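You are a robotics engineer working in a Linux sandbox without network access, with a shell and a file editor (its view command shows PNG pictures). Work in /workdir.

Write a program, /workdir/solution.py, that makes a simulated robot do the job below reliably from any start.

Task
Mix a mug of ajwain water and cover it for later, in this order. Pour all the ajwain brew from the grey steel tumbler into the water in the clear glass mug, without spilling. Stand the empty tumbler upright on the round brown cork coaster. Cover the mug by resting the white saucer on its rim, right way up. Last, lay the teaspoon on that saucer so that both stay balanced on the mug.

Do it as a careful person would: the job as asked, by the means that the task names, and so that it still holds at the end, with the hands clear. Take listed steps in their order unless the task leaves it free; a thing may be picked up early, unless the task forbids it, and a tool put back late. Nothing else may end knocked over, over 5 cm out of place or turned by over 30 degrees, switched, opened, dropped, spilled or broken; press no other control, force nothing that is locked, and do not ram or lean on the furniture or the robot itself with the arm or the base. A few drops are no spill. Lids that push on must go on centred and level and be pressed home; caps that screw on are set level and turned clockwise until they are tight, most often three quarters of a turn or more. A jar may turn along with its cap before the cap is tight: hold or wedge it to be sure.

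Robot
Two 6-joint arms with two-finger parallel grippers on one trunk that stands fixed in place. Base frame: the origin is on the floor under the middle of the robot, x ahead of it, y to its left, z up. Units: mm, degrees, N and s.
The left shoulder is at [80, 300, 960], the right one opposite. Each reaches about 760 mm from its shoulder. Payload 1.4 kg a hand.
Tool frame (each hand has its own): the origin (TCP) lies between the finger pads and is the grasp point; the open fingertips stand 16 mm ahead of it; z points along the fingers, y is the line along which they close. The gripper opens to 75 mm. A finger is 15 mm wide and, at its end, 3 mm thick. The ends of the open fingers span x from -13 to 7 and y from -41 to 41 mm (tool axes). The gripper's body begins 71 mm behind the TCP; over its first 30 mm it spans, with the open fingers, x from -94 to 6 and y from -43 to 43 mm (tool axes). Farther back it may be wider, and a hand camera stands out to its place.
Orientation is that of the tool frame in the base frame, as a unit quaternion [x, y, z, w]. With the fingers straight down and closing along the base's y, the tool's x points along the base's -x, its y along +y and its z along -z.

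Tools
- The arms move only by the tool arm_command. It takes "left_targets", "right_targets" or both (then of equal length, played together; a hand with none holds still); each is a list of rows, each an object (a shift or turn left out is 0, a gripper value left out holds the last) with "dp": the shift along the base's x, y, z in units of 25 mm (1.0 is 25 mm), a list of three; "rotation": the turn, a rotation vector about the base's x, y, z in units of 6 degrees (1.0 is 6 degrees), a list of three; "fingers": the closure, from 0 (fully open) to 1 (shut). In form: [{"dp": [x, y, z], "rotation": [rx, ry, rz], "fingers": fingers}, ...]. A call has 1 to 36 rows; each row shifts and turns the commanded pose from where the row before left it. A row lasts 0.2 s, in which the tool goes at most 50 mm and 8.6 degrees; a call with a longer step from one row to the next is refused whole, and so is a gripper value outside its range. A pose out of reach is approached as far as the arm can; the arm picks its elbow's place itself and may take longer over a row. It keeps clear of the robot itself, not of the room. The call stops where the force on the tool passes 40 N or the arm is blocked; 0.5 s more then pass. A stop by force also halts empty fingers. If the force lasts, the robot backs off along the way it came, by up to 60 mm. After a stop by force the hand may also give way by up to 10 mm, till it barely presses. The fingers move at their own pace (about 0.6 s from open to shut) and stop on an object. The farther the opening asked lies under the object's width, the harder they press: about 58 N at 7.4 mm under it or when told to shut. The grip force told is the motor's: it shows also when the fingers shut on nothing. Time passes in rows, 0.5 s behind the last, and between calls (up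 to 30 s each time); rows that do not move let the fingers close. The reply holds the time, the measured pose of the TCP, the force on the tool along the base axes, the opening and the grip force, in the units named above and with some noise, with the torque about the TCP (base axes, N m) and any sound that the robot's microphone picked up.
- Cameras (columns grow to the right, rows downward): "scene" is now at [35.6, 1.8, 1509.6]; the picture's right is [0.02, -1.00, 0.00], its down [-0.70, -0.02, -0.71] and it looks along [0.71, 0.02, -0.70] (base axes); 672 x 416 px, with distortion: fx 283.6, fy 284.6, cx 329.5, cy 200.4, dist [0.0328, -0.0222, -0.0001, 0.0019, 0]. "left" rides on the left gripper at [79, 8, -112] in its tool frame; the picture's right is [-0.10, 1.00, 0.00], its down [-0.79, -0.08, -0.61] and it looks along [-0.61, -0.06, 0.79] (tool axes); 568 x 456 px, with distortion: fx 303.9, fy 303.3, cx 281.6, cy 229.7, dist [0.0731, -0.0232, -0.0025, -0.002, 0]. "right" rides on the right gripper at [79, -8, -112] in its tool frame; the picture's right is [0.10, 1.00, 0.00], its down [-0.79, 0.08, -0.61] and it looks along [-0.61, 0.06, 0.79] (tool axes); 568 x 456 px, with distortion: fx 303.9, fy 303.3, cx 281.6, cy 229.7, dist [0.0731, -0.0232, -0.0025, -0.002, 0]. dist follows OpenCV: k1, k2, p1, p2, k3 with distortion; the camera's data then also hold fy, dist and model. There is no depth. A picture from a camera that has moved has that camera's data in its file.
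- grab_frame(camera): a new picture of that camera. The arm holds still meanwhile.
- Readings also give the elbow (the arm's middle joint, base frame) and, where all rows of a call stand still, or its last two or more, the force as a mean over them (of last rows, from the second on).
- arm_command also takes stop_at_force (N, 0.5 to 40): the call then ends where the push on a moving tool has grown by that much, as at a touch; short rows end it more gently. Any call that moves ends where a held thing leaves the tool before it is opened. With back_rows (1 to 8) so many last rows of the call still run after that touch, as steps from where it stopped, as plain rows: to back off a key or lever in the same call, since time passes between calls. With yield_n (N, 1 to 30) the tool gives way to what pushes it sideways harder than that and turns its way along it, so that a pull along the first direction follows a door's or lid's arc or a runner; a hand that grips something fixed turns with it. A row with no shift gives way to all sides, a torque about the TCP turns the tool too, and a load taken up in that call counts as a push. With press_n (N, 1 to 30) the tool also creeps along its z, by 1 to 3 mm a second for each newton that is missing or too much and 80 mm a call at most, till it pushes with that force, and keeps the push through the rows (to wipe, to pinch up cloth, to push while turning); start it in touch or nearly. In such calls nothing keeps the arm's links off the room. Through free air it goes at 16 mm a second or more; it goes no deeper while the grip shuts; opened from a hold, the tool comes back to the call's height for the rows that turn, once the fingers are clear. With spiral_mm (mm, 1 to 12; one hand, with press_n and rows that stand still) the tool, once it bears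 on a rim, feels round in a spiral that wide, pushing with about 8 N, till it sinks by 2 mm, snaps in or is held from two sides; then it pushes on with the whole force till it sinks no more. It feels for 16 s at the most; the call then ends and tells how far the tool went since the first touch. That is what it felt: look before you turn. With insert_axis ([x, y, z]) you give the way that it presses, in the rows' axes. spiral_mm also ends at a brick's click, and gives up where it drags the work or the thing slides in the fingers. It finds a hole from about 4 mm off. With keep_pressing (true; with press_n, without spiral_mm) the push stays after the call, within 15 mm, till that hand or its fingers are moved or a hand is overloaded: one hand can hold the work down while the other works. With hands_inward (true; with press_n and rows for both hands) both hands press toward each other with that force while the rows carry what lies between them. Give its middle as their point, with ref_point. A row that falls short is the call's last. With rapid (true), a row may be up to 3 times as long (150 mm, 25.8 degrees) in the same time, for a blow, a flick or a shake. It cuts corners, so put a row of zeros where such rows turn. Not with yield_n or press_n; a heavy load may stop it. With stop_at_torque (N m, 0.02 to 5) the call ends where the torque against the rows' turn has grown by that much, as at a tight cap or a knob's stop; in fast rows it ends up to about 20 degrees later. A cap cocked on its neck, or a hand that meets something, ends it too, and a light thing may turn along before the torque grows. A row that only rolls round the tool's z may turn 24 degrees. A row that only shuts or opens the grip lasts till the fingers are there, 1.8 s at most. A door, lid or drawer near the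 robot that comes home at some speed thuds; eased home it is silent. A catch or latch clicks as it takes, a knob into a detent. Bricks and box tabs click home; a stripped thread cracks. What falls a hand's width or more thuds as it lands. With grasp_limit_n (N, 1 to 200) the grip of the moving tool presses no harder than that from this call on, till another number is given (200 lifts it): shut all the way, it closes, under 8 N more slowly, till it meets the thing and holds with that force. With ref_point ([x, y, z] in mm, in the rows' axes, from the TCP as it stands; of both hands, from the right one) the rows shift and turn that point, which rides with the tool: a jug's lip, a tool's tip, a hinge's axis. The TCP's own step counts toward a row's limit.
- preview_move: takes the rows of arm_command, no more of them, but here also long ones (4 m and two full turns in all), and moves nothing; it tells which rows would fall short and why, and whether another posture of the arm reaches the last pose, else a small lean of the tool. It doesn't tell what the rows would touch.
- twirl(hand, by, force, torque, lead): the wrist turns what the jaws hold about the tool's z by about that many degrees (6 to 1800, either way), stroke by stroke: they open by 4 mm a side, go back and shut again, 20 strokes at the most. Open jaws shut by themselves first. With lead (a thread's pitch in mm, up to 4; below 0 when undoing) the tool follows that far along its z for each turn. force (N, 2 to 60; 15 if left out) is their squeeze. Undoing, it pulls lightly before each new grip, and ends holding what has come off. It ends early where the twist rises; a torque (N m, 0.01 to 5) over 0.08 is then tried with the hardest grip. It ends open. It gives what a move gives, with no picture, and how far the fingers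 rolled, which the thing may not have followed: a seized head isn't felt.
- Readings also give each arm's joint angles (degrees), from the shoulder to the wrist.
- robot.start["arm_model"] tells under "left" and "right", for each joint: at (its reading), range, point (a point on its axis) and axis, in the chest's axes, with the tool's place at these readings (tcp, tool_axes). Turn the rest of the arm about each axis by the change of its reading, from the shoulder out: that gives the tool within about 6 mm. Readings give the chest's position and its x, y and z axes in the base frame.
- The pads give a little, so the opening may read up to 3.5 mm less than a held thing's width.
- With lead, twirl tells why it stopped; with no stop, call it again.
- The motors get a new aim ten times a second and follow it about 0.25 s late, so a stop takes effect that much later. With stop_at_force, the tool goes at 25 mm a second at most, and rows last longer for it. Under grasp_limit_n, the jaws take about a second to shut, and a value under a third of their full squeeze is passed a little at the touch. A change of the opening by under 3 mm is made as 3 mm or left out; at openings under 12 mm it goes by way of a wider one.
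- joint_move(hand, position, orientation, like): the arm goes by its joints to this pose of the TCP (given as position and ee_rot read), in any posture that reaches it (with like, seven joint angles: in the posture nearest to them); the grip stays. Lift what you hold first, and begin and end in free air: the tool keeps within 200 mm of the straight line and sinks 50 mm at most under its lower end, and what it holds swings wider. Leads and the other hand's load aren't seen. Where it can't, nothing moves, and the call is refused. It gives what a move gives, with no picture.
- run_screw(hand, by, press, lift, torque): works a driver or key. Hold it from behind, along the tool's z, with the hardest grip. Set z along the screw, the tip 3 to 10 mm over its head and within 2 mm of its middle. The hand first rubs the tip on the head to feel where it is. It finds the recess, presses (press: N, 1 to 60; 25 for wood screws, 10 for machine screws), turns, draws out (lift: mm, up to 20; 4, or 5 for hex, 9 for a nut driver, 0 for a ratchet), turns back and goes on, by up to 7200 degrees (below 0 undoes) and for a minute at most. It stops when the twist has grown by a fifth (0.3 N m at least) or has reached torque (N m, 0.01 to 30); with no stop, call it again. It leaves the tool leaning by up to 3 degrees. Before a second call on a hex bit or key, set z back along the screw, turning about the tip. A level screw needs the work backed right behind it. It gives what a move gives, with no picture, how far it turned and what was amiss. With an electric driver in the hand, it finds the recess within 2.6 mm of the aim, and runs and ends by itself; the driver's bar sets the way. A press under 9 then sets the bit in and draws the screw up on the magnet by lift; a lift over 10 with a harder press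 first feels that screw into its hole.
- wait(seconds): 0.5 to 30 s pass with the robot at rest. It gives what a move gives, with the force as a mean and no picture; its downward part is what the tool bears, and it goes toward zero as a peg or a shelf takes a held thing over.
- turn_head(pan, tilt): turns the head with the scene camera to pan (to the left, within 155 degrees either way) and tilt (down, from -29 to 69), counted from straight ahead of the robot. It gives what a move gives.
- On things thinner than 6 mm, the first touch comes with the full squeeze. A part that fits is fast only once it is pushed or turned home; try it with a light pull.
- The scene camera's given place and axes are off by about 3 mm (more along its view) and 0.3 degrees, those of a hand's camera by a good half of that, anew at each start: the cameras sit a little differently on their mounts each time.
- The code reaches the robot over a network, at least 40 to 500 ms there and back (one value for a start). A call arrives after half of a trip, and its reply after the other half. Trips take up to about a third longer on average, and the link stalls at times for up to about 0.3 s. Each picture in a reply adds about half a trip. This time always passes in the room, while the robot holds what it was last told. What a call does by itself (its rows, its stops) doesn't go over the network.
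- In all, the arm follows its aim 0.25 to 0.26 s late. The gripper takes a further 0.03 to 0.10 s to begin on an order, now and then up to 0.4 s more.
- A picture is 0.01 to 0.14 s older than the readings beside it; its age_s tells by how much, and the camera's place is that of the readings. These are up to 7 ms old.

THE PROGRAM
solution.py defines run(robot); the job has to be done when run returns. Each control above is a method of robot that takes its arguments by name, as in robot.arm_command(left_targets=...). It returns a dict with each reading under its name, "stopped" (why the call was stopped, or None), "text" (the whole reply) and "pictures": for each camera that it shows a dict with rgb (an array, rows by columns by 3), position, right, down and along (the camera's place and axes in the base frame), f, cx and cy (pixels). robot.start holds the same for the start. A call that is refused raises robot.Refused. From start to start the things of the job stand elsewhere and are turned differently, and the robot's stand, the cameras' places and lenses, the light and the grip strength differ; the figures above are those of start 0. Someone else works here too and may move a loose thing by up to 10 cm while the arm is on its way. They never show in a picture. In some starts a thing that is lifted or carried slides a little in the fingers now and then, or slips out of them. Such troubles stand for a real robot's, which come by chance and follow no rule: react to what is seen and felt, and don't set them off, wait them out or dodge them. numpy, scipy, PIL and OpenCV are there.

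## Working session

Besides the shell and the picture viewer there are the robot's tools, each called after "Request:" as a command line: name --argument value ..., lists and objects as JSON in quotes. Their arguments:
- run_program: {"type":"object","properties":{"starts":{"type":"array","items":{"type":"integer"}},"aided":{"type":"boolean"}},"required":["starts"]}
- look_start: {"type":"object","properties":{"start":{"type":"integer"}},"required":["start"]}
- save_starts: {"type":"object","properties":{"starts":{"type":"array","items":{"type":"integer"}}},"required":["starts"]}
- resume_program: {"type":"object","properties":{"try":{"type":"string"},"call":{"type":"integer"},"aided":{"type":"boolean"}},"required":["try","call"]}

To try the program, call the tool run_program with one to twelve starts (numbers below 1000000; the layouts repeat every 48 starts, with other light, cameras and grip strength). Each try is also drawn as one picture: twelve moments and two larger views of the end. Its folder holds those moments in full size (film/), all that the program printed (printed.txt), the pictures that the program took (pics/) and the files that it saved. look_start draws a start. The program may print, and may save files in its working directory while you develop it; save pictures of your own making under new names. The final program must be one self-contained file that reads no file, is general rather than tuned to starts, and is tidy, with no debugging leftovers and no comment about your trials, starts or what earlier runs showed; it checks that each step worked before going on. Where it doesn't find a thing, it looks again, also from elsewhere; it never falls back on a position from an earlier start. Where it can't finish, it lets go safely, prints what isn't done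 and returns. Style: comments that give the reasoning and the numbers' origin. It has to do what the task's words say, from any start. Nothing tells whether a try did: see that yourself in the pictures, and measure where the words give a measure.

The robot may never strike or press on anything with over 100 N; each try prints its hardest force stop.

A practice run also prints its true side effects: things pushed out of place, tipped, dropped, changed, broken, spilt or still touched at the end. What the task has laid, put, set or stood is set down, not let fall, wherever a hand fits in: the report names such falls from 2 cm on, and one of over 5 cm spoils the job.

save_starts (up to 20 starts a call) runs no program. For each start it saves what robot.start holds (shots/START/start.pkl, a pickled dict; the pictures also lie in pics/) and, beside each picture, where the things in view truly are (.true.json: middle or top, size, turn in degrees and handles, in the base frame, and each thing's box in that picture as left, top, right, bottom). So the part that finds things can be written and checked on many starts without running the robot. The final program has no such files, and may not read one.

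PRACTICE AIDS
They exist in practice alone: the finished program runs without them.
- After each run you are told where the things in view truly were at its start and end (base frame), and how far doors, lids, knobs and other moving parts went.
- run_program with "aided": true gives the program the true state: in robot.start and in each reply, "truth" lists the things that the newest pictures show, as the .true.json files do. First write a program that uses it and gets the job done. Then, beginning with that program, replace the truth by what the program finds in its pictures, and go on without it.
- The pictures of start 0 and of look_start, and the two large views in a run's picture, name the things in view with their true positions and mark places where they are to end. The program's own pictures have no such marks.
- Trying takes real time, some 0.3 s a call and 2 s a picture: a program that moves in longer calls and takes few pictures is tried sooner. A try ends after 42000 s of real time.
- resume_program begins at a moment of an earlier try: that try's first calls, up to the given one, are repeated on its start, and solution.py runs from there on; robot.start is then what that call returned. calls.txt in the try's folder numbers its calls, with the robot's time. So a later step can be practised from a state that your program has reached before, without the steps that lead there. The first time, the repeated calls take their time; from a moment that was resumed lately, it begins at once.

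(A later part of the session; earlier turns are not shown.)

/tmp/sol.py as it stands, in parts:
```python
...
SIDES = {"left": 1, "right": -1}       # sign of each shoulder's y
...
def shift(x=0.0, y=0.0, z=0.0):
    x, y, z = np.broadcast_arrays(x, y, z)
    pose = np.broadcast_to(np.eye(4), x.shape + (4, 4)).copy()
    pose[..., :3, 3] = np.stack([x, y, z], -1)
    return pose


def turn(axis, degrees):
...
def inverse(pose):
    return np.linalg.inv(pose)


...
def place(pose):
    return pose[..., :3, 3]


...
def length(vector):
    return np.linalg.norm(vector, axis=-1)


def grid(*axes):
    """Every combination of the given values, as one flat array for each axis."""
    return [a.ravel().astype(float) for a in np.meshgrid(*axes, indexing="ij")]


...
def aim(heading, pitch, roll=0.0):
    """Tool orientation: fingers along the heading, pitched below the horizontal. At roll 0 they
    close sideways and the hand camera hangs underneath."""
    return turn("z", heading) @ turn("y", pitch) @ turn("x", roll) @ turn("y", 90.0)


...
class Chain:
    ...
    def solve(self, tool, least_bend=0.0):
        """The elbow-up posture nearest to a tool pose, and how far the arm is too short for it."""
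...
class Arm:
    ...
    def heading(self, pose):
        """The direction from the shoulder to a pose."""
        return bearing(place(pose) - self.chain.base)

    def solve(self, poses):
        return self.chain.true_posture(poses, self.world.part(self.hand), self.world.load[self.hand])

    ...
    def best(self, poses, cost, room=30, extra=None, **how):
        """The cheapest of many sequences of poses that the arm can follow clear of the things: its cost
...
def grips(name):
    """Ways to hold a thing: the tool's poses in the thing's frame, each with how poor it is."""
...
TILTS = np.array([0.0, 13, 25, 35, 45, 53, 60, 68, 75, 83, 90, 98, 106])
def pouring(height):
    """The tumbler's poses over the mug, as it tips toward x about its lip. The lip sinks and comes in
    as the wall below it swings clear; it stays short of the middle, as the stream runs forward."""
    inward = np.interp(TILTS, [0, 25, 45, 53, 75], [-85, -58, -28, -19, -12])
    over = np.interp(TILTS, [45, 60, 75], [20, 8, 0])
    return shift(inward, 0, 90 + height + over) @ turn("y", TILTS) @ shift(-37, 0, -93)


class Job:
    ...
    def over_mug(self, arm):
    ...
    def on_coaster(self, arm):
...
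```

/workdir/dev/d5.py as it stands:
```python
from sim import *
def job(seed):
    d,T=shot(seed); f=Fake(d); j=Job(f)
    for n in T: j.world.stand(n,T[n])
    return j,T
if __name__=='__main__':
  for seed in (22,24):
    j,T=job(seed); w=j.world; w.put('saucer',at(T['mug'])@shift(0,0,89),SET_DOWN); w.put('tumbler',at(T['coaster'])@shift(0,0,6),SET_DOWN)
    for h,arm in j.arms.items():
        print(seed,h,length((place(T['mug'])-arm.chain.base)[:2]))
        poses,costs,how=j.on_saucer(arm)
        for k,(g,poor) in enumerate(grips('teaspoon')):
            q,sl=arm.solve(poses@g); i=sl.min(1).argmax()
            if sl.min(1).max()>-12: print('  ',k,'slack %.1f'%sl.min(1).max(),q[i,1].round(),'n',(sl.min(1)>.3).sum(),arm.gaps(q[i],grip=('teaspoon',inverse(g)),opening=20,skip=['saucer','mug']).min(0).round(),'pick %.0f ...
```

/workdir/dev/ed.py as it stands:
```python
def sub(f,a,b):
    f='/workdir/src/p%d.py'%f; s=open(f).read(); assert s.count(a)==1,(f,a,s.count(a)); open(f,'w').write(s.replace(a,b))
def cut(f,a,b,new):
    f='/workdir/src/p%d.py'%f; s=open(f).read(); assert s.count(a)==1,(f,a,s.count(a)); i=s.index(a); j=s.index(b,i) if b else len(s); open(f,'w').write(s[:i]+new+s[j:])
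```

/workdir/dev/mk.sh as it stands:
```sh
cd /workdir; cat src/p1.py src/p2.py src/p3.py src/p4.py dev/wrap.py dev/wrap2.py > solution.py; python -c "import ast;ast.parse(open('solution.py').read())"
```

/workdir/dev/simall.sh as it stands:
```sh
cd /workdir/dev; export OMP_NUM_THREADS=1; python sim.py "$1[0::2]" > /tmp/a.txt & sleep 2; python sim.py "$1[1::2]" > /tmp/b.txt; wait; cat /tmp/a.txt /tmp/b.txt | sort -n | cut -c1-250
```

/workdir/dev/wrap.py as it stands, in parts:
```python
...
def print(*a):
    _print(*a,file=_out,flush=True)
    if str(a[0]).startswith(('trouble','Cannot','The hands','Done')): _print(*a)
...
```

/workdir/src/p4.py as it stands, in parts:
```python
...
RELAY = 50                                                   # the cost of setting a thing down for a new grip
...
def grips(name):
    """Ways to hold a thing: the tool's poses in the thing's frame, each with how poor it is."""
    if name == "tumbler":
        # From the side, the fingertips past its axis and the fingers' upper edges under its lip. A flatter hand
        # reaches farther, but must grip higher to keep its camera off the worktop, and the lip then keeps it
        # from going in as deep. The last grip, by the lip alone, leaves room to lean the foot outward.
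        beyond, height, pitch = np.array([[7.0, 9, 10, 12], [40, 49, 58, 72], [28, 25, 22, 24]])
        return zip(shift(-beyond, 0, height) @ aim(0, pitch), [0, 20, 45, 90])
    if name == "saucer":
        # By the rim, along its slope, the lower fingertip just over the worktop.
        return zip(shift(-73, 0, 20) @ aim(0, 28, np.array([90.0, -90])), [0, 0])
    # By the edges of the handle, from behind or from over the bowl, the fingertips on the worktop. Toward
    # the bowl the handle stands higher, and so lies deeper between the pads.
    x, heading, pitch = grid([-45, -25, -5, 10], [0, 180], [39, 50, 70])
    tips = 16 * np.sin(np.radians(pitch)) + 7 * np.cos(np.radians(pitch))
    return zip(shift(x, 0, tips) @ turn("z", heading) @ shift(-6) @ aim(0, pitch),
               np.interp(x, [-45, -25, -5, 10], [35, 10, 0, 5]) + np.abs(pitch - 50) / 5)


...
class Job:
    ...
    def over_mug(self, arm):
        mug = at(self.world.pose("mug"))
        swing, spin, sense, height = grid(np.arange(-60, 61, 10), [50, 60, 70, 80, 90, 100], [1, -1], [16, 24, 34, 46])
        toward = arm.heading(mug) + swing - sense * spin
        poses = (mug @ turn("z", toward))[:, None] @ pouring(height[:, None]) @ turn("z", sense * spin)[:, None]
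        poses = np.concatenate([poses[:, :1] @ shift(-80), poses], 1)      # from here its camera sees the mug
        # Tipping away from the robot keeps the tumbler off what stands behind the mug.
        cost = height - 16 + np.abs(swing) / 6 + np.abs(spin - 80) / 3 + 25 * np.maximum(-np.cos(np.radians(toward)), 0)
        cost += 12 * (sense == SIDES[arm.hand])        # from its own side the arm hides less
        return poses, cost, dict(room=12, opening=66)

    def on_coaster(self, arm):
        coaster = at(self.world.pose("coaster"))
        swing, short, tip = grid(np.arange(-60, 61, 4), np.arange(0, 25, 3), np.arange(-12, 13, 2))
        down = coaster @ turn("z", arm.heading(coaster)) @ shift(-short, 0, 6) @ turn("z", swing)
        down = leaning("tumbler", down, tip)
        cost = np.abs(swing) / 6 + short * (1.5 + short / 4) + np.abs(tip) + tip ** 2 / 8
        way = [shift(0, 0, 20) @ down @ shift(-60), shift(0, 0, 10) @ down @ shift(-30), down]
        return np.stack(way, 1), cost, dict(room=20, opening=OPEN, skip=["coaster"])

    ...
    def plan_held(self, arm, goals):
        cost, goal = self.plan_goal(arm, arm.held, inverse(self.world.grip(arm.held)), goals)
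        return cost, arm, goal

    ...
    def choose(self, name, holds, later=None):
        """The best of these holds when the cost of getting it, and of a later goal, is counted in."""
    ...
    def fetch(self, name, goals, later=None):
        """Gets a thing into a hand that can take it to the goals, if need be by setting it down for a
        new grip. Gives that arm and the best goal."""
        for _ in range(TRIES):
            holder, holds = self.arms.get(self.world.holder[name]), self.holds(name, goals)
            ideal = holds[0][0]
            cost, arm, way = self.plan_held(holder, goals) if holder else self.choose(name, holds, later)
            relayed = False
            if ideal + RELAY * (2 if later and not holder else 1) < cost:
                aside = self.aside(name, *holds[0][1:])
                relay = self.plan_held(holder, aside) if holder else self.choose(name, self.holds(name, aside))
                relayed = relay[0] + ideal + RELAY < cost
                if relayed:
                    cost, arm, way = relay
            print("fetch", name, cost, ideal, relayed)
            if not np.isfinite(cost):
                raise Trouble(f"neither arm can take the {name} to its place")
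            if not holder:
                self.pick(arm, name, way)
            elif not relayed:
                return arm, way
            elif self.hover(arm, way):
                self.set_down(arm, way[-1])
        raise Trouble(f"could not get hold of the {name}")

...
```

View /workdir/dev/t.png

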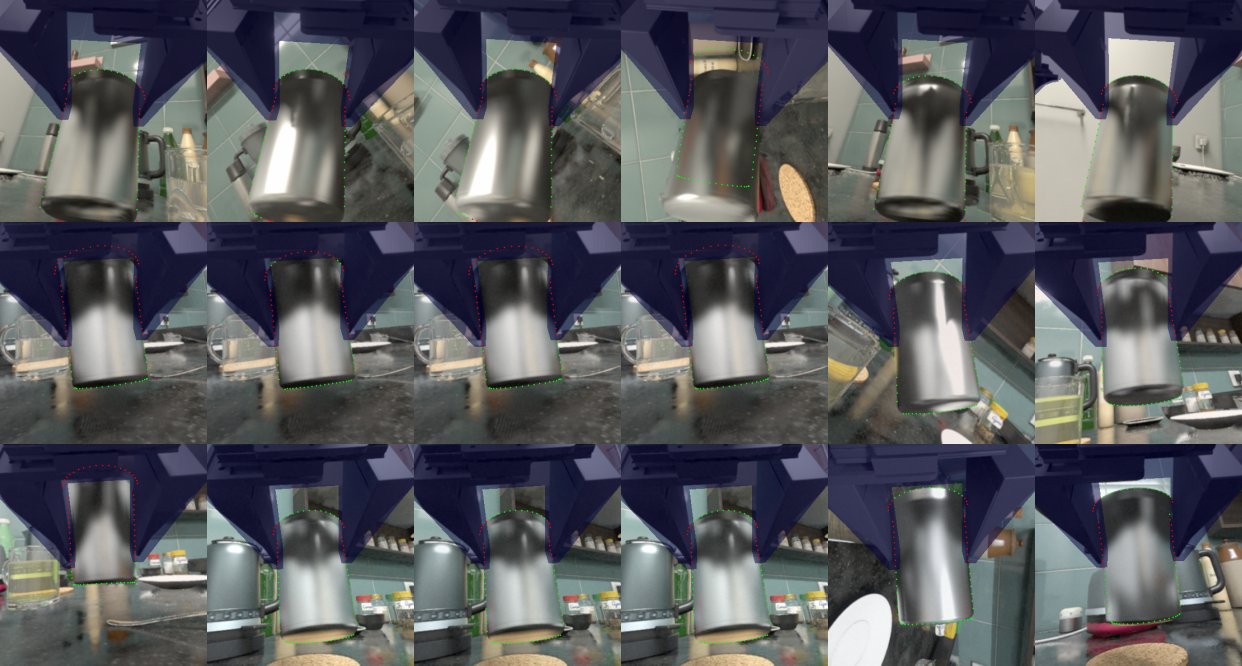

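```bash
cd /workdir/dev; timeout 570 sh simall.sh "[22,24,25,30,34,40,19,47,0,33,6,36,46,13,14,31,1,37,32,18]" | cut -c1-190
```

```text
0 17s 235 70 tum:R0 20 0r [off 254 lean 0 sl 66 gap 99] 0 tum:L0 0 [off 0 lean 0 sl 62 gap 100] 4 sau:R0 1 14 tea:R15 11 [off 0 lean 4 sl 9 gap 100] Done. 
1 16s 222 36 tum:R0 19 15 [off 0 lean 2 sl 10 gap 51] 2 sau:R0 1 43 tea:L21 28 [off 0 lean 14 sl 10 gap 52] Done. 
6 32s 235 77 tum:R0 20 0r [off 258 lean 0 sl 50 gap 100] 107 tum:R2 62 [off 6 lean 6 sl 3 gap 47] 2 sau:R1 1 18 tea:R21 9 [off 0 lean 4 sl 18 gap 86] Done. 
13 10s 210 67 tum:R1 22 22 [off 0 lean 6 sl 6 gap 78] 2 sau:R0 1 49 tea:R21 27 [off 0 lean 14 sl 15 gap 100] Done. 
14 19s 246 72 tum:R0 22 0r [off 253 lean 0 sl 50 gap 100] 38 tum:L1 19 [off 0 lean 6 sl 8 gap 84] 8 sau:R0 1 25 tea:R21 16 [off 0 lean 8 sl 19 gap 94] Done. 
18 13s 205 59 tum:L1 38 0 [off 0 lean 0 sl 65 gap 100] 4 sau:R1 1 25 tea:R21 17 [off 0 lean 8 sl 13 gap 100] Done. 
19 23s 276 7r tum:L0 7r [off 285 lean 0 sl 52 gap 42] 153 tum:R2 55 4r [off 285 lean 0 sl 45 gap 41] 0 tum:L0 0 [off 0 lean 0 sl 45 gap 100] 2 sau:R1 1 73 tea:R6 59 [off 10 lean 12 sl 10 gap
22 3s 68 inf trouble: neither arm can take the tumbler to its place Cannot go on: neither arm can take the tumbler to its place. Not done: pour the brew into the mug; stand the tumbler on th
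24 3s 67 inf trouble: neither arm can take the tumbler to its place Cannot go on: neither arm can take the tumbler to its place. Not done: pour the brew into the mug; stand the tumbler on th
25 21s 236 69 tum:R0 17 1r [off 331 lean 0 sl 50 gap 83] 268 tum:R3 178 [off 18 lean 12 sl 2 gap 43] 3 sau:R0 1 25 tea:R6 6 [off 0 lean 4 sl 55 gap 100] Done. 
30 24s 129 69 tum:L0 19 inf trouble: neither arm can take the tumbler to its place Cannot go on: neither arm can take the tumbler to its place. Not done: stand the tumbler on the coaster; co
31 15s 239 73 tum:R0 19 0r [off 231 lean 0 sl 43 gap 62] 0 tum:L0 0 [off 0 lean 0 sl 38 gap 100] 3 sau:R1 1 12 tea:R15 9 [off 0 lean 4 sl 17 gap 100] Done. 
32 13s 221 66 tum:L1 45 1 [off 0 lean 0 sl 34 gap 64] 3 sau:R0 1 52 tea:R15 32 [off 0 lean 14 sl 8 gap 82] Done. 
33 9s 211 74 tum:L1 53 0 [off 0 lean 0 sl 64 gap 100] 2 sau:R0 1 78 tea:L21 45 [off 8 lean 14 sl 7 gap 99] Done. 
34 23s 234 68 tum:L0 18 12r [off 318 lean 0 sl 49 gap 89] 194 tum:L3 104 [off 6 lean 12 sl 3 gap 36] 4 sau:R0 1 24 tea:L15 7 [off 0 lean 4 sl 36 gap 100] Done. 
36 54s 208 62 tum:L0 22 40 [off 0 lean 4 sl 17 gap 43] 2 sau:R1 1 11 tea:R15 9 [off 0 lean 4 sl 18 gap 36] Done. 
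37 23s 212 56 tum:L1 16 19 [off 0 lean 6 sl 9 gap 52] 2 sau:R1 1 12 tea:R15 7 [off 0 lean 4 sl 30 gap 44] Done. 
40 43s 248 69 tum:R0 19 10r [off 292 lean 0 sl 45 gap 70] 171 tum:L3 82 [off 0 lean 12 sl 8 gap 18] 2 sau:R0 1 66 tea:R21 8 [off 0 lean 4 sl 28 gap 71] Done. 
46 28s 202 67 tum:R0 17 97 [off 3 lean 4 sl 5 gap 34] 2 sau:R0 1 9 tea:R13 8 [off 10 lean 4 sl 33 gap 84] Done. 
47 15s 243 116 tum:R1 47 0r [off 303 lean 0 sl 48 gap 58] 0 tum:L0 0 [off 0 lean 0 sl 51 gap 100] 2 sau:R1 1 67 tea:R6 53 [off 0 lean 12 sl 10 gap 100] Done. 
```

```bash
cd /workdir/dev; PYTHONPATH=. python - <<'EOF'
from ed import *
cut(4,'''        swing, spin, sense, height = grid(''','''    def on_coaster(''','''        swing, spin, sense, height, short, veer = grid(np.arange(-60, 61, 10), [50, 65, 80, 90, 100], [1, -1],
                                                       [16, 26, 40], [0, 6, 12], [0, 25])
        toward = swing - sense * spin
        # Tipping turns a pitched hand's heading; veering against that keeps it pointing away from the shoulder.
        headings = toward[:, None] - (sense * veer)[:, None] * np.sin(np.radians(TILTS))
        poses = (mug @ turn("z", arm.heading(mug)) @ shift(-short))[:, None] @ turn("z", headings)
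        poses = poses @ pouring(height[:, None]) @ turn("z", sense * spin)[:, None]
        poses = np.concatenate([poses[:, :1] @ shift(-80), poses], 1)      # from here its camera sees the mug
        cost = height - 16 + np.abs(swing) / 6 + np.abs(spin - 80) / 3 + short ** 2 / 4 + veer / 10
        cost += 25 * np.maximum(-np.cos(np.radians(toward + arm.heading(mug))), 0)     # tipping toward the robot
        cost += 12 * (sense == SIDES[arm.hand])      # from its own side the arm hides less
        return poses, cost, dict(room=12, opening=66)

''')
cut(4,'''        beyond, height, pitch = np.array(''','''    if name == "saucer":
        # By the rim''','''        beyond, height, pitch = np.array([[7.0, 9, 10, 12, 12], [40, 49, 58, 72, 72], [28, 25, 22, 24, 16]])
        return zip(shift(-beyond, 0, height) @ aim(0, pitch), [0, 25, 55, 100, 130])
''')
sub(4,'np.arange(0, 25, 3), np.arange(-12, 13, 2))','np.arange(0, 31, 3), np.arange(-12, 13, 2))')
EOF
cat > c16.py <<'EOF'
from d5 import *
for seed in eval(sys.argv[1]):
    j,T=job(seed)
    for h,arm in j.arms.items():
        D=length((place(T['mug'])-arm.chain.base)[:2])
        if D>770: continue
        t=time.time(); poses,costs,how=j.over_mug(arm); o='%d %s %.0f'%(seed,h[0],D)
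        for k,(g,poor) in enumerate(grips('tumbler')):
            c,i=arm.best(poses@g,costs,grip=('tumbler',inverse(g)),**how)
            q,sl=arm.solve(poses@g); m=sl.min(1).argmax()
            o+=' | %d: %.0f (max slack %.0f at %d)'%(k,c,sl.min(1).max(),sl[m].argmin())
        print(o,'%.1fs'%(time.time()-t))
EOF
python c16.py "[22,24,19,47,33,32,18,0]"
```

```text
22 r 728 | 0: inf (max slack -10 at 3) | 1: inf (max slack -1 at 4) | 2: 108 (max slack 8 at 3) | 3: inf (max slack -3 at 3) | 4: 48 (max slack 15 at 13) 1.4s
24 l 737 | 0: inf (max slack -18 at 3) | 1: inf (max slack -9 at 3) | 2: inf (max slack -1 at 3) | 3: inf (max slack -11 at 3) | 4: 67 (max slack 12 at 13) 1.4s
24 r 728 | 0: inf (max slack -9 at 3) | 1: inf (max slack -0 at 3) | 2: 107 (max slack 9 at 3) | 3: inf (max slack -2 at 3) | 4: 47 (max slack 15 at 13) 1.5s
19 l 713 | 0: inf (max slack 5 at 3) | 1: 98 (max slack 11 at 13) | 2: 61 (max slack 15 at 13) | 3: 92 (max slack 11 at 13) | 4: 22 (max slack 18 at 13) 2.9s
19 r 704 | 0: 106 (max slack 11 at 13) | 1: 56 (max slack 15 at 13) | 2: 40 (max slack 15 at 13) | 3: 65 (max slack 14 at 13) | 4: 13 (max slack 18 at 13) 3.3s
47 l 712 | 0: inf (max slack 6 at 3) | 1: 90 (max slack 11 at 13) | 2: 59 (max slack 15 at 13) | 3: 89 (max slack 11 at 13) | 4: 22 (max slack 18 at 13) 2.5s
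47 r 693 | 0: 60 (max slack 15 at 13) | 1: 40 (max slack 15 at 13) | 2: 25 (max slack 18 at 13) | 3: 40 (max slack 14 at 13) | 4: 13 (max slack 18 at 13) 3.5s
33 l 699 | 0: 81 (max slack 13 at 2) | 1: 46 (max slack 15 at 13) | 2: 29 (max slack 17 at 2) | 3: 52 (max slack 14 at 13) | 4: 13 (max slack 18 at 13) 3.5s
33 r 738 | 0: inf (max slack -18 at 3) | 1: inf (max slack -9 at 3) | 2: inf (max slack -1 at 3) | 3: inf (max slack -11 at 3) | 4: 68 (max slack 12 at 13) 1.3s
32 l 692 | 0: 58 (max slack 15 at 13) | 1: 39 (max slack 15 at 2) | 2: 24 (max slack 18 at 13) | 3: 38 (max slack 14 at 2) | 4: 13 (max slack 19 at 1) 3.4s
32 r 674 | 0: 33 (max slack 18 at 13) | 1: 27 (max slack 18 at 13) | 2: 24 (max slack 19 at 1) | 3: 27 (max slack 18 at 13) | 4: 13 (max slack 22 at 13) 3.3s
18 l 689 | 0: 54 (max slack 15 at 13) | 1: 39 (max slack 17 at 2) | 2: 24 (max slack 18 at 13) | 3: 32 (max slack 17 at 2) | 4: 13 (max slack 21 at 1) 3.8s
18 r 660 | 0: 27 (max slack 18 at 13) | 1: 27 (max slack 22 at 13) | 2: 22 (max slack 22 at 13) | 3: 27 (max slack 20 at 1) | 4: 13 (max slack 23 at 13) 4.0s
0 l 707 | 0: 110 (max slack 11 at 13) | 1: 65 (max slack 15 at 2) | 2: 47 (max slack 15 at 13) | 3: 74 (max slack 13 at 2) | 4: 13 (max slack 18 at 13) 3.1s
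0 r 631 | 0: 19 (max slack 24 at 13) | 1: 19 (max slack 25 at 13) | 2: 18 (max slack 26 at 13) | 3: 19 (max slack 24 at 10) | 4: 13 (max slack 26 at 13) 3.4s
```

```bash
cd /workdir/dev; PYTHONPATH=. python - <<'EOF'
from ed import *
sub(4,'''        poses = (mug @ turn("z", arm.heading(mug)) @ shift(-short))[:, None] @ turn("z", headings)
''','''        # Until the brew nears the lip, the tumbler may stay farther short of the mug.
        shorts = short[:, None] * np.interp(TILTS, [25, 53], [3.5, 1])
        poses = mug @ turn("z", arm.heading(mug)) @ shift(-shorts) @ turn("z", headings)
''')
sub(4,'[16, 26, 40], [0, 6, 12], [0, 25])','[16, 26, 40], [0, 4, 8, 12], [0, 25])')
EOF
python c16.py "[22,24,19,47,33,32]"; cat >> c16.py <<'EOF'
j,T=job(22); arm=j.arms['right']; poses,costs,how=j.over_mug(arm)
for k,(g,poor) in enumerate(grips('tumbler')):
    q,sl=arm.solve(poses@g); m=sl.min(1).argmax(); print(k,sl[m].round(),q[m,:,2].round())
EOF
python c16.py "[]"
```

```text
22 r 728 | 0: inf (max slack 4 at 6) | 1: 96 (max slack 13 at 6) | 2: 84 (max slack 16 at 5) | 3: 95 (max slack 14 at 13) | 4: 45 (max slack 18 at 13) 3.5s
24 l 737 | 0: inf (max slack -5 at 6) | 1: inf (max slack 5 at 6) | 2: 107 (max slack 12 at 6) | 3: 115 (max slack 8 at 5) | 4: 53 (max slack 18 at 13) 2.2s
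24 r 728 | 0: inf (max slack 5 at 6) | 1: 95 (max slack 13 at 6) | 2: 82 (max slack 17 at 5) | 3: 94 (max slack 14 at 13) | 4: 45 (max slack 18 at 13) 3.3s
19 l 713 | 0: 89 (max slack 15 at 13) | 1: 65 (max slack 18 at 13) | 2: 51 (max slack 18 at 13) | 3: 63 (max slack 18 at 13) | 4: 20 (max slack 22 at 13) 4.6s
19 r 704 | 0: 71 (max slack 18 at 13) | 1: 47 (max slack 18 at 13) | 2: 37 (max slack 19 at 1) | 3: 50 (max slack 18 at 13) | 4: 13 (max slack 22 at 13) 4.9s
47 l 712 | 0: 87 (max slack 15 at 13) | 1: 62 (max slack 18 at 13) | 2: 49 (max slack 18 at 13) | 3: 61 (max slack 18 at 13) | 4: 18 (max slack 22 at 13) 4.8s
47 r 693 | 0: 52 (max slack 18 at 13) | 1: 38 (max slack 20 at 1) | 2: 23 (max slack 22 at 13) | 3: 32 (max slack 18 at 1) | 4: 13 (max slack 22 at 13) 5.3s
33 l 699 | 0: 60 (max slack 18 at 13) | 1: 40 (max slack 18 at 13) | 2: 27 (max slack 22 at 13) | 3: 38 (max slack 18 at 13) | 4: 13 (max slack 22 at 13) 4.7s
33 r 738 | 0: inf (max slack -5 at 6) | 1: inf (max slack 4 at 6) | 2: 108 (max slack 12 at 6) | 3: 117 (max slack 8 at 5) | 4: 54 (max slack 18 at 13) 2.4s
32 l 692 | 0: 51 (max slack 18 at 13) | 1: 38 (max slack 21 at 1) | 2: 23 (max slack 22 at 13) | 3: 32 (max slack 19 at 1) | 4: 13 (max slack 22 at 13) 5.3s
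32 r 674 | 0: 31 (max slack 22 at 13) | 1: 27 (max slack 22 at 13) | 2: 23 (max slack 22 at 13) | 3: 27 (max slack 21 at 13) | 4: 13 (max slack 26 at 13) 5.0s
0 [54. 18. 14. 14.  8.  4.  4. 10. 15. 19. 21. 22. 22. 14.] [70. 34. 30. 30. 24. 20. 20. 26. 31. 35. 37. 38. 38. 38.]
1 [57. 24. 21. 21. 16. 13. 13. 18. 22. 24. 26. 27. 22. 14.] [73. 40. 37. 37. 32. 29. 29. 34. 38. 40. 42. 43. 43. 43.]
2 [55. 18. 17. 19. 17. 16. 17. 22. 26. 29. 30. 31. 25. 18.] [71. 34. 33. 35. 33. 32. 33. 38. 42. 45. 46. 47. 48. 48.]
3 [56. 23. 19. 20. 17. 16. 16. 22. 26. 29. 31. 30. 22. 14.] [72. 39. 35. 36. 33. 32. 32. 38. 42. 45. 47. 48. 49. 48.]
4 [57. 24. 22. 24. 22. 21. 22. 26. 29. 32. 34. 33. 25. 18.] [73. 40. 38. 40. 38. 37. 38. 42. 45. 48. 50. 51. 52. 52.]
```

```bash
cd /workdir/dev; PYTHONPATH=. python - <<'EOF'
from ed import *
cut(4,'''            holder, holds = self.arms.get(''','''            relayed = False''','''            holder = self.arms.get(self.world.holder[name])
            if holder:
                cost, arm, way = self.plan_held(holder, goals)
                print("fetch", name, cost, 0, False)
                if cost < RELAY:
                    return arm, way
            holds = self.holds(name, goals)
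            ideal = holds[0][0]
            if not holder:
                cost, arm, way = self.choose(name, holds, later)
''')
EOF
sed -n '/def fetch/,/could not get hold/p' ../src/p4.py; timeout 570 sh simall.sh "[22,24,25,30,34,40,19,47,0,33,6,36,46,13,14,31,1,37,32,18]" | cut -c1-190
```

```text
    def fetch(self, name, goals, later=None):
        """Gets a thing into a hand that can take it to the goals, if need be by setting it down for a
        new grip. Gives that arm and the best goal."""
        for _ in range(TRIES):
            holder = self.arms.get(self.world.holder[name])
            if holder:
                cost, arm, way = self.plan_held(holder, goals)
                print("fetch", name, cost, 0, False)
                if cost < RELAY:
                    return arm, way
            holds = self.holds(name, goals)
            ideal = holds[0][0]
            if not holder:
                cost, arm, way = self.choose(name, holds, later)
            relayed = False
            if ideal + RELAY * (2 if later and not holder else 1) < cost:
                aside = self.aside(name, *holds[0][1:])
                relay = self.plan_held(holder, aside) if holder else self.choose(name, self.holds(name, aside))
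                relayed = relay[0] + ideal + RELAY < cost
                if relayed:
                    cost, arm, way = relay
            print("fetch", name, cost, ideal, relayed)
            if not np.isfinite(cost):
                raise Trouble(f"neither arm can take the {name} to its place")
            if not holder:
                self.pick(arm, name, way)
            elif not relayed:
                return arm, way
            elif self.hover(arm, way):
                self.set_down(arm, way[-1])
        raise Trouble(f"could not get hold of the {name}")
0 27s 235 69 tum:R0 19 inf 0r [off 254 lean 0 sl 66 gap 99] 0 tum:L0 0 [off 0 lean 0 sl 62 gap 100] 4 sau:R0 1 14 tea:R15 11 [off 0 lean 4 sl 9 gap 100] Done. 
1 24s 223 35 tum:R0 17 15 [off 0 lean 2 sl 10 gap 51] 2 sau:R0 1 43 tea:L21 28 [off 0 lean 14 sl 10 gap 52] Done. 
6 47s 234 76 tum:R0 19 221 0r [off 258 lean 0 sl 50 gap 100] 117 tum:R2 62 62 [off 6 lean 6 sl 3 gap 47] 2 sau:R1 1 18 tea:R21 9 [off 0 lean 4 sl 18 gap 86] Done. 
13 20s 210 81 tum:R1 31 22 [off 0 lean 6 sl 6 gap 78] 2 sau:R0 1 49 tea:R21 27 [off 0 lean 14 sl 15 gap 100] Done. 
14 32s 248 77 tum:R0 27 inf 0r [off 253 lean 0 sl 50 gap 100] 43 tum:L1 19 [off 0 lean 6 sl 8 gap 84] 8 sau:R0 1 25 tea:R21 16 [off 0 lean 8 sl 19 gap 94] Done. 
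18 28s 205 51 tum:L0 50 50 0 [off 0 lean 0 sl 61 gap 100] 4 sau:R1 1 25 tea:R21 17 [off 0 lean 8 sl 13 gap 100] Done. 
19 29s 218 89 tum:L0 90 90 0 [off 0 lean 0 sl 45 gap 100] 2 sau:R1 1 73 tea:R6 59 59 [off 10 lean 12 sl 10 gap 100] Done. 
22 34s 256 124 tum:R1 97 97 2 [off 0 lean 0 sl 17 gap 69] 2 sau:R1 1 54r tea:L6 inf 0r [off 255 lean 0 sl 45 gap 62] 102 tea:R0 64 64 [off 10 lean 12 sl 7 gap 100] Done. 
24 27s 221 212 tum:L2 107 107 81 81 [off 12 lean 6 sl 4 gap 100] 2 sau:R1 1 116 tea:R0 64 64 [off 10 lean 12 sl 8 gap 100] Done. 
25 38s 234 69 tum:R0 17 inf 1r [off 331 lean 0 sl 50 gap 83] 278 tum:R3 178 178 [off 18 lean 12 sl 2 gap 43] 3 sau:R0 1 25 tea:R6 6 [off 0 lean 4 sl 51 gap 100] Done. 
30 94s 229 68 tum:L0 18 inf 13r [off 289 lean 0 sl 52 gap 83] 296 tum:L4 165 165 [off 6 lean 0 sl 3 gap 3] 2 sau:R0 1 34 tea:R21 27 [off 10 lean 14 sl 11 gap 56] Done. HANDLE 4 tumbler
31 25s 238 73 tum:R0 19 inf 0r [off 231 lean 0 sl 43 gap 62] 0 tum:L0 0 [off 0 lean 0 sl 38 gap 100] 3 sau:R1 1 12 tea:R15 9 [off 0 lean 4 sl 17 gap 100] Done. 
32 29s 221 52 tum:L0 51 51 1 [off 0 lean 0 sl 29 gap 63] 3 sau:R0 1 52 tea:R15 32 [off 0 lean 14 sl 8 gap 82] Done. 
33 25s 212 60 tum:L0 60 60 0 [off 0 lean 0 sl 60 gap 100] 2 sau:R0 1 78 tea:L21 45 [off 8 lean 14 sl 7 gap 99] Done. 
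34 37s 233 67 tum:L0 17 inf 12r [off 318 lean 0 sl 49 gap 89] 204 tum:L3 104 104 [off 6 lean 12 sl 3 gap 36] 4 sau:R0 1 24 tea:L15 7 [off 0 lean 4 sl 36 gap 100] Done. 
36 41s 208 68 tum:L0 27 40 [off 0 lean 4 sl 17 gap 43] 2 sau:R1 1 11 tea:R15 9 [off 0 lean 4 sl 18 gap 36] Done. 
37 24s 212 65 tum:L1 19 19 [off 0 lean 6 sl 9 gap 52] 2 sau:R1 1 12 tea:R15 7 [off 0 lean 4 sl 30 gap 44] Done. 
40 65s 248 68 tum:R0 18 inf 10r [off 292 lean 0 sl 45 gap 70] 181 tum:L3 82 82 [off 0 lean 12 sl 8 gap 18] 2 sau:R0 1 66 tea:R21 8 [off 0 lean 4 sl 28 gap 71] Done. 
46 45s 202 67 tum:R0 17 97 97 [off 3 lean 4 sl 5 gap 34] 2 sau:R0 1 9 tea:R13 8 [off 10 lean 4 sl 33 gap 84] Done. 
47 31s 212 87 tum:L0 87 87 0 [off 0 lean 0 sl 51 gap 100] 2 sau:R1 1 67 tea:R6 53 53 [off 0 lean 12 sl 10 gap 100] Done. 
```

```bash
cd /workdir; sh dev/mk.sh; rm -rf src_v4; cp -r src src_v4
```

```text
(no output)
```

Request:
run_program --starts '[24,30,40,19,22,46]' --aided true

```text
start 24: the program ran to its end; ended at 498 s after 192 calls; force stops 0; side effects: none; picture: runs/019_start24/film.png
truly, at the start (base frame, mm): steel tumbler middle [642.0, 321.0, 957.0], turned 57.0 degrees; glass mug middle [743.0, -9.0, 955.0], turned 9.0 degrees; coaster middle [816.0, 230.0, 913.0], turned 78.0 degrees; saucer middle [641.0, -170.0, 920.0], turned -76.0 degrees; rim of the glass mug top [728.0, -11.0, 1000.0], turned 177.0 degrees; teaspoon middle [545.0, 53.0, 918.0], turned 76.0 degrees; left counter cupboard door middle [524.0, 239.0, 511.0], turned to 0.0 degrees (shut 0.0, open 108.0); right counter cupboard door middle [524.0, -159.0, 511.0], turned to 0.0 degrees (shut 0.0, open 108.0); narrow unit drawer middle [724.0, -560.0, 781.0], slid to 0.0 (shut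 0.0, open 475.0)
truly, at the end (base frame, mm): steel tumbler middle [781.0, 234.0, 963.0], turned 83.0 degrees; glass mug middle [743.0, -9.0, 955.0], turned 9.0 degrees; coaster middle [816.0, 230.0, 913.0], turned 78.0 degrees; saucer middle [641.0, -170.0, 920.0], turned -76.0 degrees; rim of the glass mug top [728.0, -11.0, 1000.0], turned 177.0 degrees; teaspoon middle [545.0, 53.0, 918.0], turned 76.0 degrees
truly, parts that move: left counter cupboard door turns from 0 (shut) to 108 (open) degrees: 0 at the start, 0 to 0 on the way, 0 at the end; right counter cupboard door turns from 0 (shut) to 108 (open) degrees: 0 at the start, 0 to 0 on the way, 0 at the end; narrow unit drawer slides from 0 (shut) to 475 (open) mm: 0 at the start, 0 to 0 on the way, 0 at the end; grinder dial turns from 0 (shut) to 144 (open) degrees: 0 at the start, 0 to 0 on the way, 0 at the end; kettle switch turns from 0 (shut) to 14 (open) degrees: 0 at the start, 0 to 0 on the way, 0 at the end; kitchen scale tare button slides from 0 (shut) to 2 (open) mm: -0 at the start, -0 to -0 on the way, -0 at the end; kettle lid turns from 0 (shut) to 82 (open) degrees: -0 at the start, -0 to -0 on the way, -0 at the end; top drawer slides from 0 (shut) to 475 (open) mm: 0 at the start, 0 to 0 on the way, 0 at the end
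trouble: the tumbler does not sit well on the coaster
trouble: neither arm can take the tumbler to its place
trouble: neither arm can take the tumbler to its place
trouble: neither arm can take the tumbler to its place
Cannot go on: neither arm can take the tumbler to its place. Not done: stand the tumbler on the coaster; cover the mug with the saucer; lay the teaspoon on the saucer

start 30: the program ran to its end; ended at 799 s after 339 calls; force stops 0; side effects: steel tumbler tipped; glass mug was pushed out of place; picture: runs/019_start30/film.png
truly, at the start (base frame, mm): steel tumbler middle [463.0, 68.0, 957.0], turned -178.0 degrees; glass mug middle [632.0, 90.0, 955.0], turned 54.0 degrees; coaster middle [761.0, 57.0, 913.0], turned -86.0 degrees; saucer middle [650.0, -198.0, 920.0], turned 116.0 degrees; rim of the glass mug top [623.0, 78.0, 1000.0], turned -138.0 degrees; teaspoon middle [438.0, -63.0, 918.0], turned -125.0 degrees; kitchen scale tare button middle [628.0, 459.0, 929.0], slid to -0.0 (shut 0.0, open 2.0)
truly, at the end (base frame, mm): steel tumbler middle [765.0, 150.0, 943.0], turned -73.0 degrees; glass mug middle [585.0, 118.0, 955.0], turned 46.0 degrees; coaster middle [761.0, 57.0, 913.0], turned -87.0 degrees; saucer middle [576.0, 110.0, 1008.0], turned 145.0 degrees; rim of the glass mug top [574.0, 108.0, 1000.0], turned -146.0 degrees; teaspoon middle [571.0, 111.0, 1023.0], turned -144.0 degrees; kitchen scale tare button middle [628.0, 459.0, 929.0], slid to -0.0 (shut 0.0, open 2.0)
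truly, parts that move: kitchen scale tare button slides from 0 (shut) to 2 (open) mm: -0 at the start, -0 to -0 on the way, -0 at the end; grinder dial turns from 0 (shut) to 144 (open) degrees: 0 at the start, 0 to 0 on the way, 0 at the end; kettle switch turns from 0 (shut) to 14 (open) degrees: 0 at the start, 0 to 0 on the way, 0 at the end; kettle lid turns from 0 (shut) to 82 (open) degrees: -0 at the start, -0 to -0 on the way, -0 at the end; narrow unit drawer slides from 0 (shut) to 475 (open) mm: 0 at the start, 0 to 0 on the way, 0 at the end; top drawer slides from 0 (shut) to 475 (open) mm: 0 at the start, 0 to 0 on the way, 0 at the end; induction plate heat dial turns from 210 (shut) to 0 (open) degrees: 210 at the start, 210 to 210 on the way, 210 at the end
trouble: cannot find the tumbler
trouble: cannot find the tumbler
Done.

start 40: the program ran to its end; ended at 467 s after 199 calls; force stops 0; side effects: none; picture: runs/019_start40/film.png
truly, at the start (base frame, mm): steel tumbler middle [460.0, 161.0, 957.0], turned 8.0 degrees; glass mug middle [592.0, 30.0, 955.0], turned 84.0 degrees; coaster middle [765.0, 27.0, 913.0], turned -138.0 degrees; saucer middle [644.0, -145.0, 920.0], turned -9.0 degrees; rim of the glass mug top [591.0, 15.0, 1000.0], turned -108.0 degrees; teaspoon middle [513.0, -48.0, 918.0], turned -95.0 degrees; right counter cupboard door middle [424.0, -259.0, 511.0], turned to 0.0 degrees (shut 0.0, open 108.0); kitchen scale tare button middle [678.0, 459.0, 929.0], slid to -0.0 (shut 0.0, open 2.0); left counter cupboard door middle [424.0, 139.0, 511.0], turned to 0.0 degrees (shut 0.0, open 108.0)
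truly, at the end (base frame, mm): steel tumbler middle [756.0, 29.0, 963.0], turned -16.0 degrees; glass mug middle [567.0, 41.0, 955.0], turned 111.0 degrees; coaster middle [765.0, 27.0, 913.0], turned -138.0 degrees; saucer middle [573.0, 27.0, 1008.0], turned 8.0 degrees; rim of the glass mug top [572.0, 27.0, 1000.0], turned -81.0 degrees; teaspoon middle [571.0, 31.0, 1022.0], turned -149.0 degrees
truly, parts that move: right counter cupboard door turns from 0 (shut) to 108 (open) degrees: 0 at the start, 0 to 0 on the way, 0 at the end; kitchen scale tare button slides from 0 (shut) to 2 (open) mm: -0 at the start, -0 to -0 on the way, -0 at the end; left counter cupboard door turns from 0 (shut) to 108 (open) degrees: 0 at the start, 0 to 0 on the way, 0 at the end; grinder dial turns from 0 (shut) to 144 (open) degrees: 0 at the start, 0 to 0 on the way, 0 at the end; kettle switch turns from 0 (shut) to 14 (open) degrees: 0 at the start, 0 to 0 on the way, 0 at the end; kettle lid turns from 0 (shut) to 82 (open) degrees: -0 at the start, -0 to -0 on the way, -0 at the end; top drawer slides from 0 (shut) to 475 (open) mm: 0 at the start, 0 to 0 on the way, 0 at the end; narrow unit drawer slides from 0 (shut) to 475 (open) mm: 0 at the start, 0 to 0 on the way, 0 at the end
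Done.

start 19: the program ran to its end; ended at 475 s after 212 calls; force stops 0; side effects: none; picture: runs/019_start19/film.png
truly, at the start (base frame, mm): steel tumbler middle [548.0, 288.0, 957.0], turned -180.0 degrees; glass mug middle [712.0, 0.0, 955.0], turned 46.0 degrees; coaster middle [695.0, 268.0, 913.0], turned 176.0 degrees; saucer middle [680.0, -207.0, 920.0], turned -31.0 degrees; rim of the glass mug top [702.0, -11.0, 1000.0], turned -146.0 degrees; teaspoon middle [466.0, -21.0, 918.0], turned -10.0 degrees; right counter cupboard door middle [424.0, -259.0, 511.0], turned to 0.0 degrees (shut 0.0, open 108.0); kitchen scale tare button middle [678.0, 459.0, 929.0], slid to -0.0 (shut 0.0, open 2.0); left counter cupboard door middle [424.0, 139.0, 511.0], turned to 0.0 degrees (shut 0.0, open 108.0)
truly, at the end (base frame, mm): steel tumbler middle [699.0, 270.0, 963.0], turned -176.0 degrees; glass mug middle [713.0, 0.0, 955.0], turned 46.0 degrees; coaster middle [695.0, 268.0, 913.0], turned 176.0 degrees; saucer middle [701.0, -12.0, 1008.0], turned -30.0 degrees; rim of the glass mug top [702.0, -11.0, 1000.0], turned -146.0 degrees; teaspoon middle [680.0, 17.0, 1018.0], turned -40.0 degrees
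truly, parts that move: right counter cupboard door turns from 0 (shut) to 108 (open) degrees: 0 at the start, 0 to 0 on the way, 0 at the end; kitchen scale tare button slides from 0 (shut) to 2 (open) mm: -0 at the start, -0 to -0 on the way, -0 at the end; left counter cupboard door turns from 0 (shut) to 108 (open) degrees: 0 at the start, 0 to 0 on the way, 0 at the end; grinder dial turns from 0 (shut) to 144 (open) degrees: 0 at the start, 0 to 0 on the way, 0 at the end; kettle switch turns from 0 (shut) to 14 (open) degrees: 0 at the start, 0 to 0 on the way, 0 at the end; kettle lid turns from 0 (shut) to 82 (open) degrees: -0 at the start, -0 to -0 on the way, -0 at the end; top drawer slides from 0 (shut) to 475 (open) mm: 0 at the start, 0 to 0 on the way, 0 at the end; narrow unit drawer slides from 0 (shut) to 475 (open) mm: 0 at the start, 0 to 0 on the way, 0 at the end
Done.

start 22: the program ran to its end; ended at 571 s after 256 calls; force stops 0; side effects: something was spilt; picture: runs/019_start22/film.png
truly, at the start (base frame, mm): steel tumbler middle [471.0, 80.0, 957.0], turned -144.0 degrees; glass mug middle [758.0, -50.0, 955.0], turned 50.0 degrees; coaster middle [609.0, 133.0, 913.0], turned -137.0 degrees; saucer middle [690.0, -306.0, 920.0], turned -82.0 degrees; rim of the glass mug top [748.0, -61.0, 1000.0], turned -142.0 degrees; teaspoon middle [555.0, -112.0, 918.0], turned -82.0 degrees; kitchen scale tare button middle [678.0, 409.0, 929.0], slid to -0.0 (shut 0.0, open 2.0); right counter cupboard door middle [424.0, -309.0, 511.0], turned to 0.0 degrees (shut 0.0, open 108.0); top drawer middle [622.0, 590.0, 779.0], slid to 0.0 (shut 0.0, open 475.0); left counter cupboard door middle [424.0, 89.0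, 511.0], turned to 0.0 degrees (shut 0.0, open 108.0)
truly, at the end (base frame, mm): steel tumbler middle [606.0, 127.0, 963.0], turned -164.0 degrees; glass mug middle [759.0, -49.0, 955.0], turned 50.0 degrees; coaster middle [609.0, 133.0, 913.0], turned -137.0 degrees; saucer middle [753.0, -55.0, 1009.0], turned -60.0 degrees; rim of the glass mug top [749.0, -61.0, 1000.0], turned -142.0 degrees; teaspoon middle [719.0, -73.0, 1016.0], turned 21.0 degrees
truly, parts that move: kitchen scale tare button slides from 0 (shut) to 2 (open) mm: -0 at the start, -0 to -0 on the way, -0 at the end; right counter cupboard door turns from 0 (shut) to 108 (open) degrees: 0 at the start, 0 to 0 on the way, 0 at the end; top drawer slides from 0 (shut) to 475 (open) mm: 0 at the start, 0 to 0 on the way, 0 at the end; left counter cupboard door turns from 0 (shut) to 108 (open) degrees: 0 at the start, 0 to 0 on the way, 0 at the end; grinder dial turns from 0 (shut) to 144 (open) degrees: 0 at the start, 0 to 0 on the way, 0 at the end; kettle switch turns from 0 (shut) to 14 (open) degrees: 0 at the start, 0 to 0 on the way, 0 at the end; kettle lid turns from 0 (shut) to 82 (open) degrees: -0 at the start, -0 to -0 on the way, -0 at the end; narrow unit drawer slides from 0 (shut) to 475 (open) mm: 0 at the start, 0 to 0 on the way, 0 at the end
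trouble: the brew has not been seen to go into the mug
Done.

start 46: the program ran to its end; ended at 351 s after 160 calls; force stops 0; side effects: none; picture: runs/019_start46/film.png
truly, at the start (base frame, mm): steel tumbler middle [536.0, 89.0, 957.0], turned -52.0 degrees; glass mug middle [546.0, -144.0, 955.0], turned -67.0 degrees; coaster middle [724.0, -84.0, 913.0], turned 22.0 degrees; saucer middle [645.0, -369.0, 920.0], turned -135.0 degrees; rim of the glass mug top [540.0, -130.0, 1000.0], turned 101.0 degrees; teaspoon middle [389.0, -193.0, 918.0], turned -31.0 degrees; kitchen scale tare button middle [628.0, 309.0, 929.0], slid to -0.0 (shut 0.0, open 2.0); top drawer middle [572.0, 490.0, 779.0], slid to 0.0 (shut 0.0, open 475.0); kitchen scale middle [710.0, 370.0, 919.0], turned -86.0 degrees
truly, at the end (base frame, mm): steel tumbler middle [727.0, -85.0, 963.0], turned -54.0 degrees; glass mug middle [546.0, -144.0, 955.0], turned -67.0 degrees; coaster middle [724.0, -84.0, 913.0], turned 22.0 degrees; saucer middle [540.0, -130.0, 1008.0], turned -108.0 degrees; rim of the glass mug top [540.0, -130.0, 1000.0], turned 101.0 degrees; teaspoon middle [526.0, -135.0, 1021.0], turned 18.0 degrees; top drawer middle [572.0, 490.0, 779.0], slid to 0.0 (shut 0.0, open 475.0)
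truly, parts that move: kitchen scale tare button slides from 0 (shut) to 2 (open) mm: -0 at the start, -0 to -0 on the way, -0 at the end; top drawer slides from 0 (shut) to 475 (open) mm: 0 at the start, 0 to 0 on the way, 0 at the end; grinder dial turns from 0 (shut) to 144 (open) degrees: 0 at the start, 0 to 0 on the way, 0 at the end; kettle switch turns from 0 (shut) to 14 (open) degrees: 0 at the start, 0 to 0 on the way, 0 at the end; kettle lid turns from 0 (shut) to 82 (open) degrees: -0 at the start, -0 to -0 on the way, -0 at the end
Done.
```

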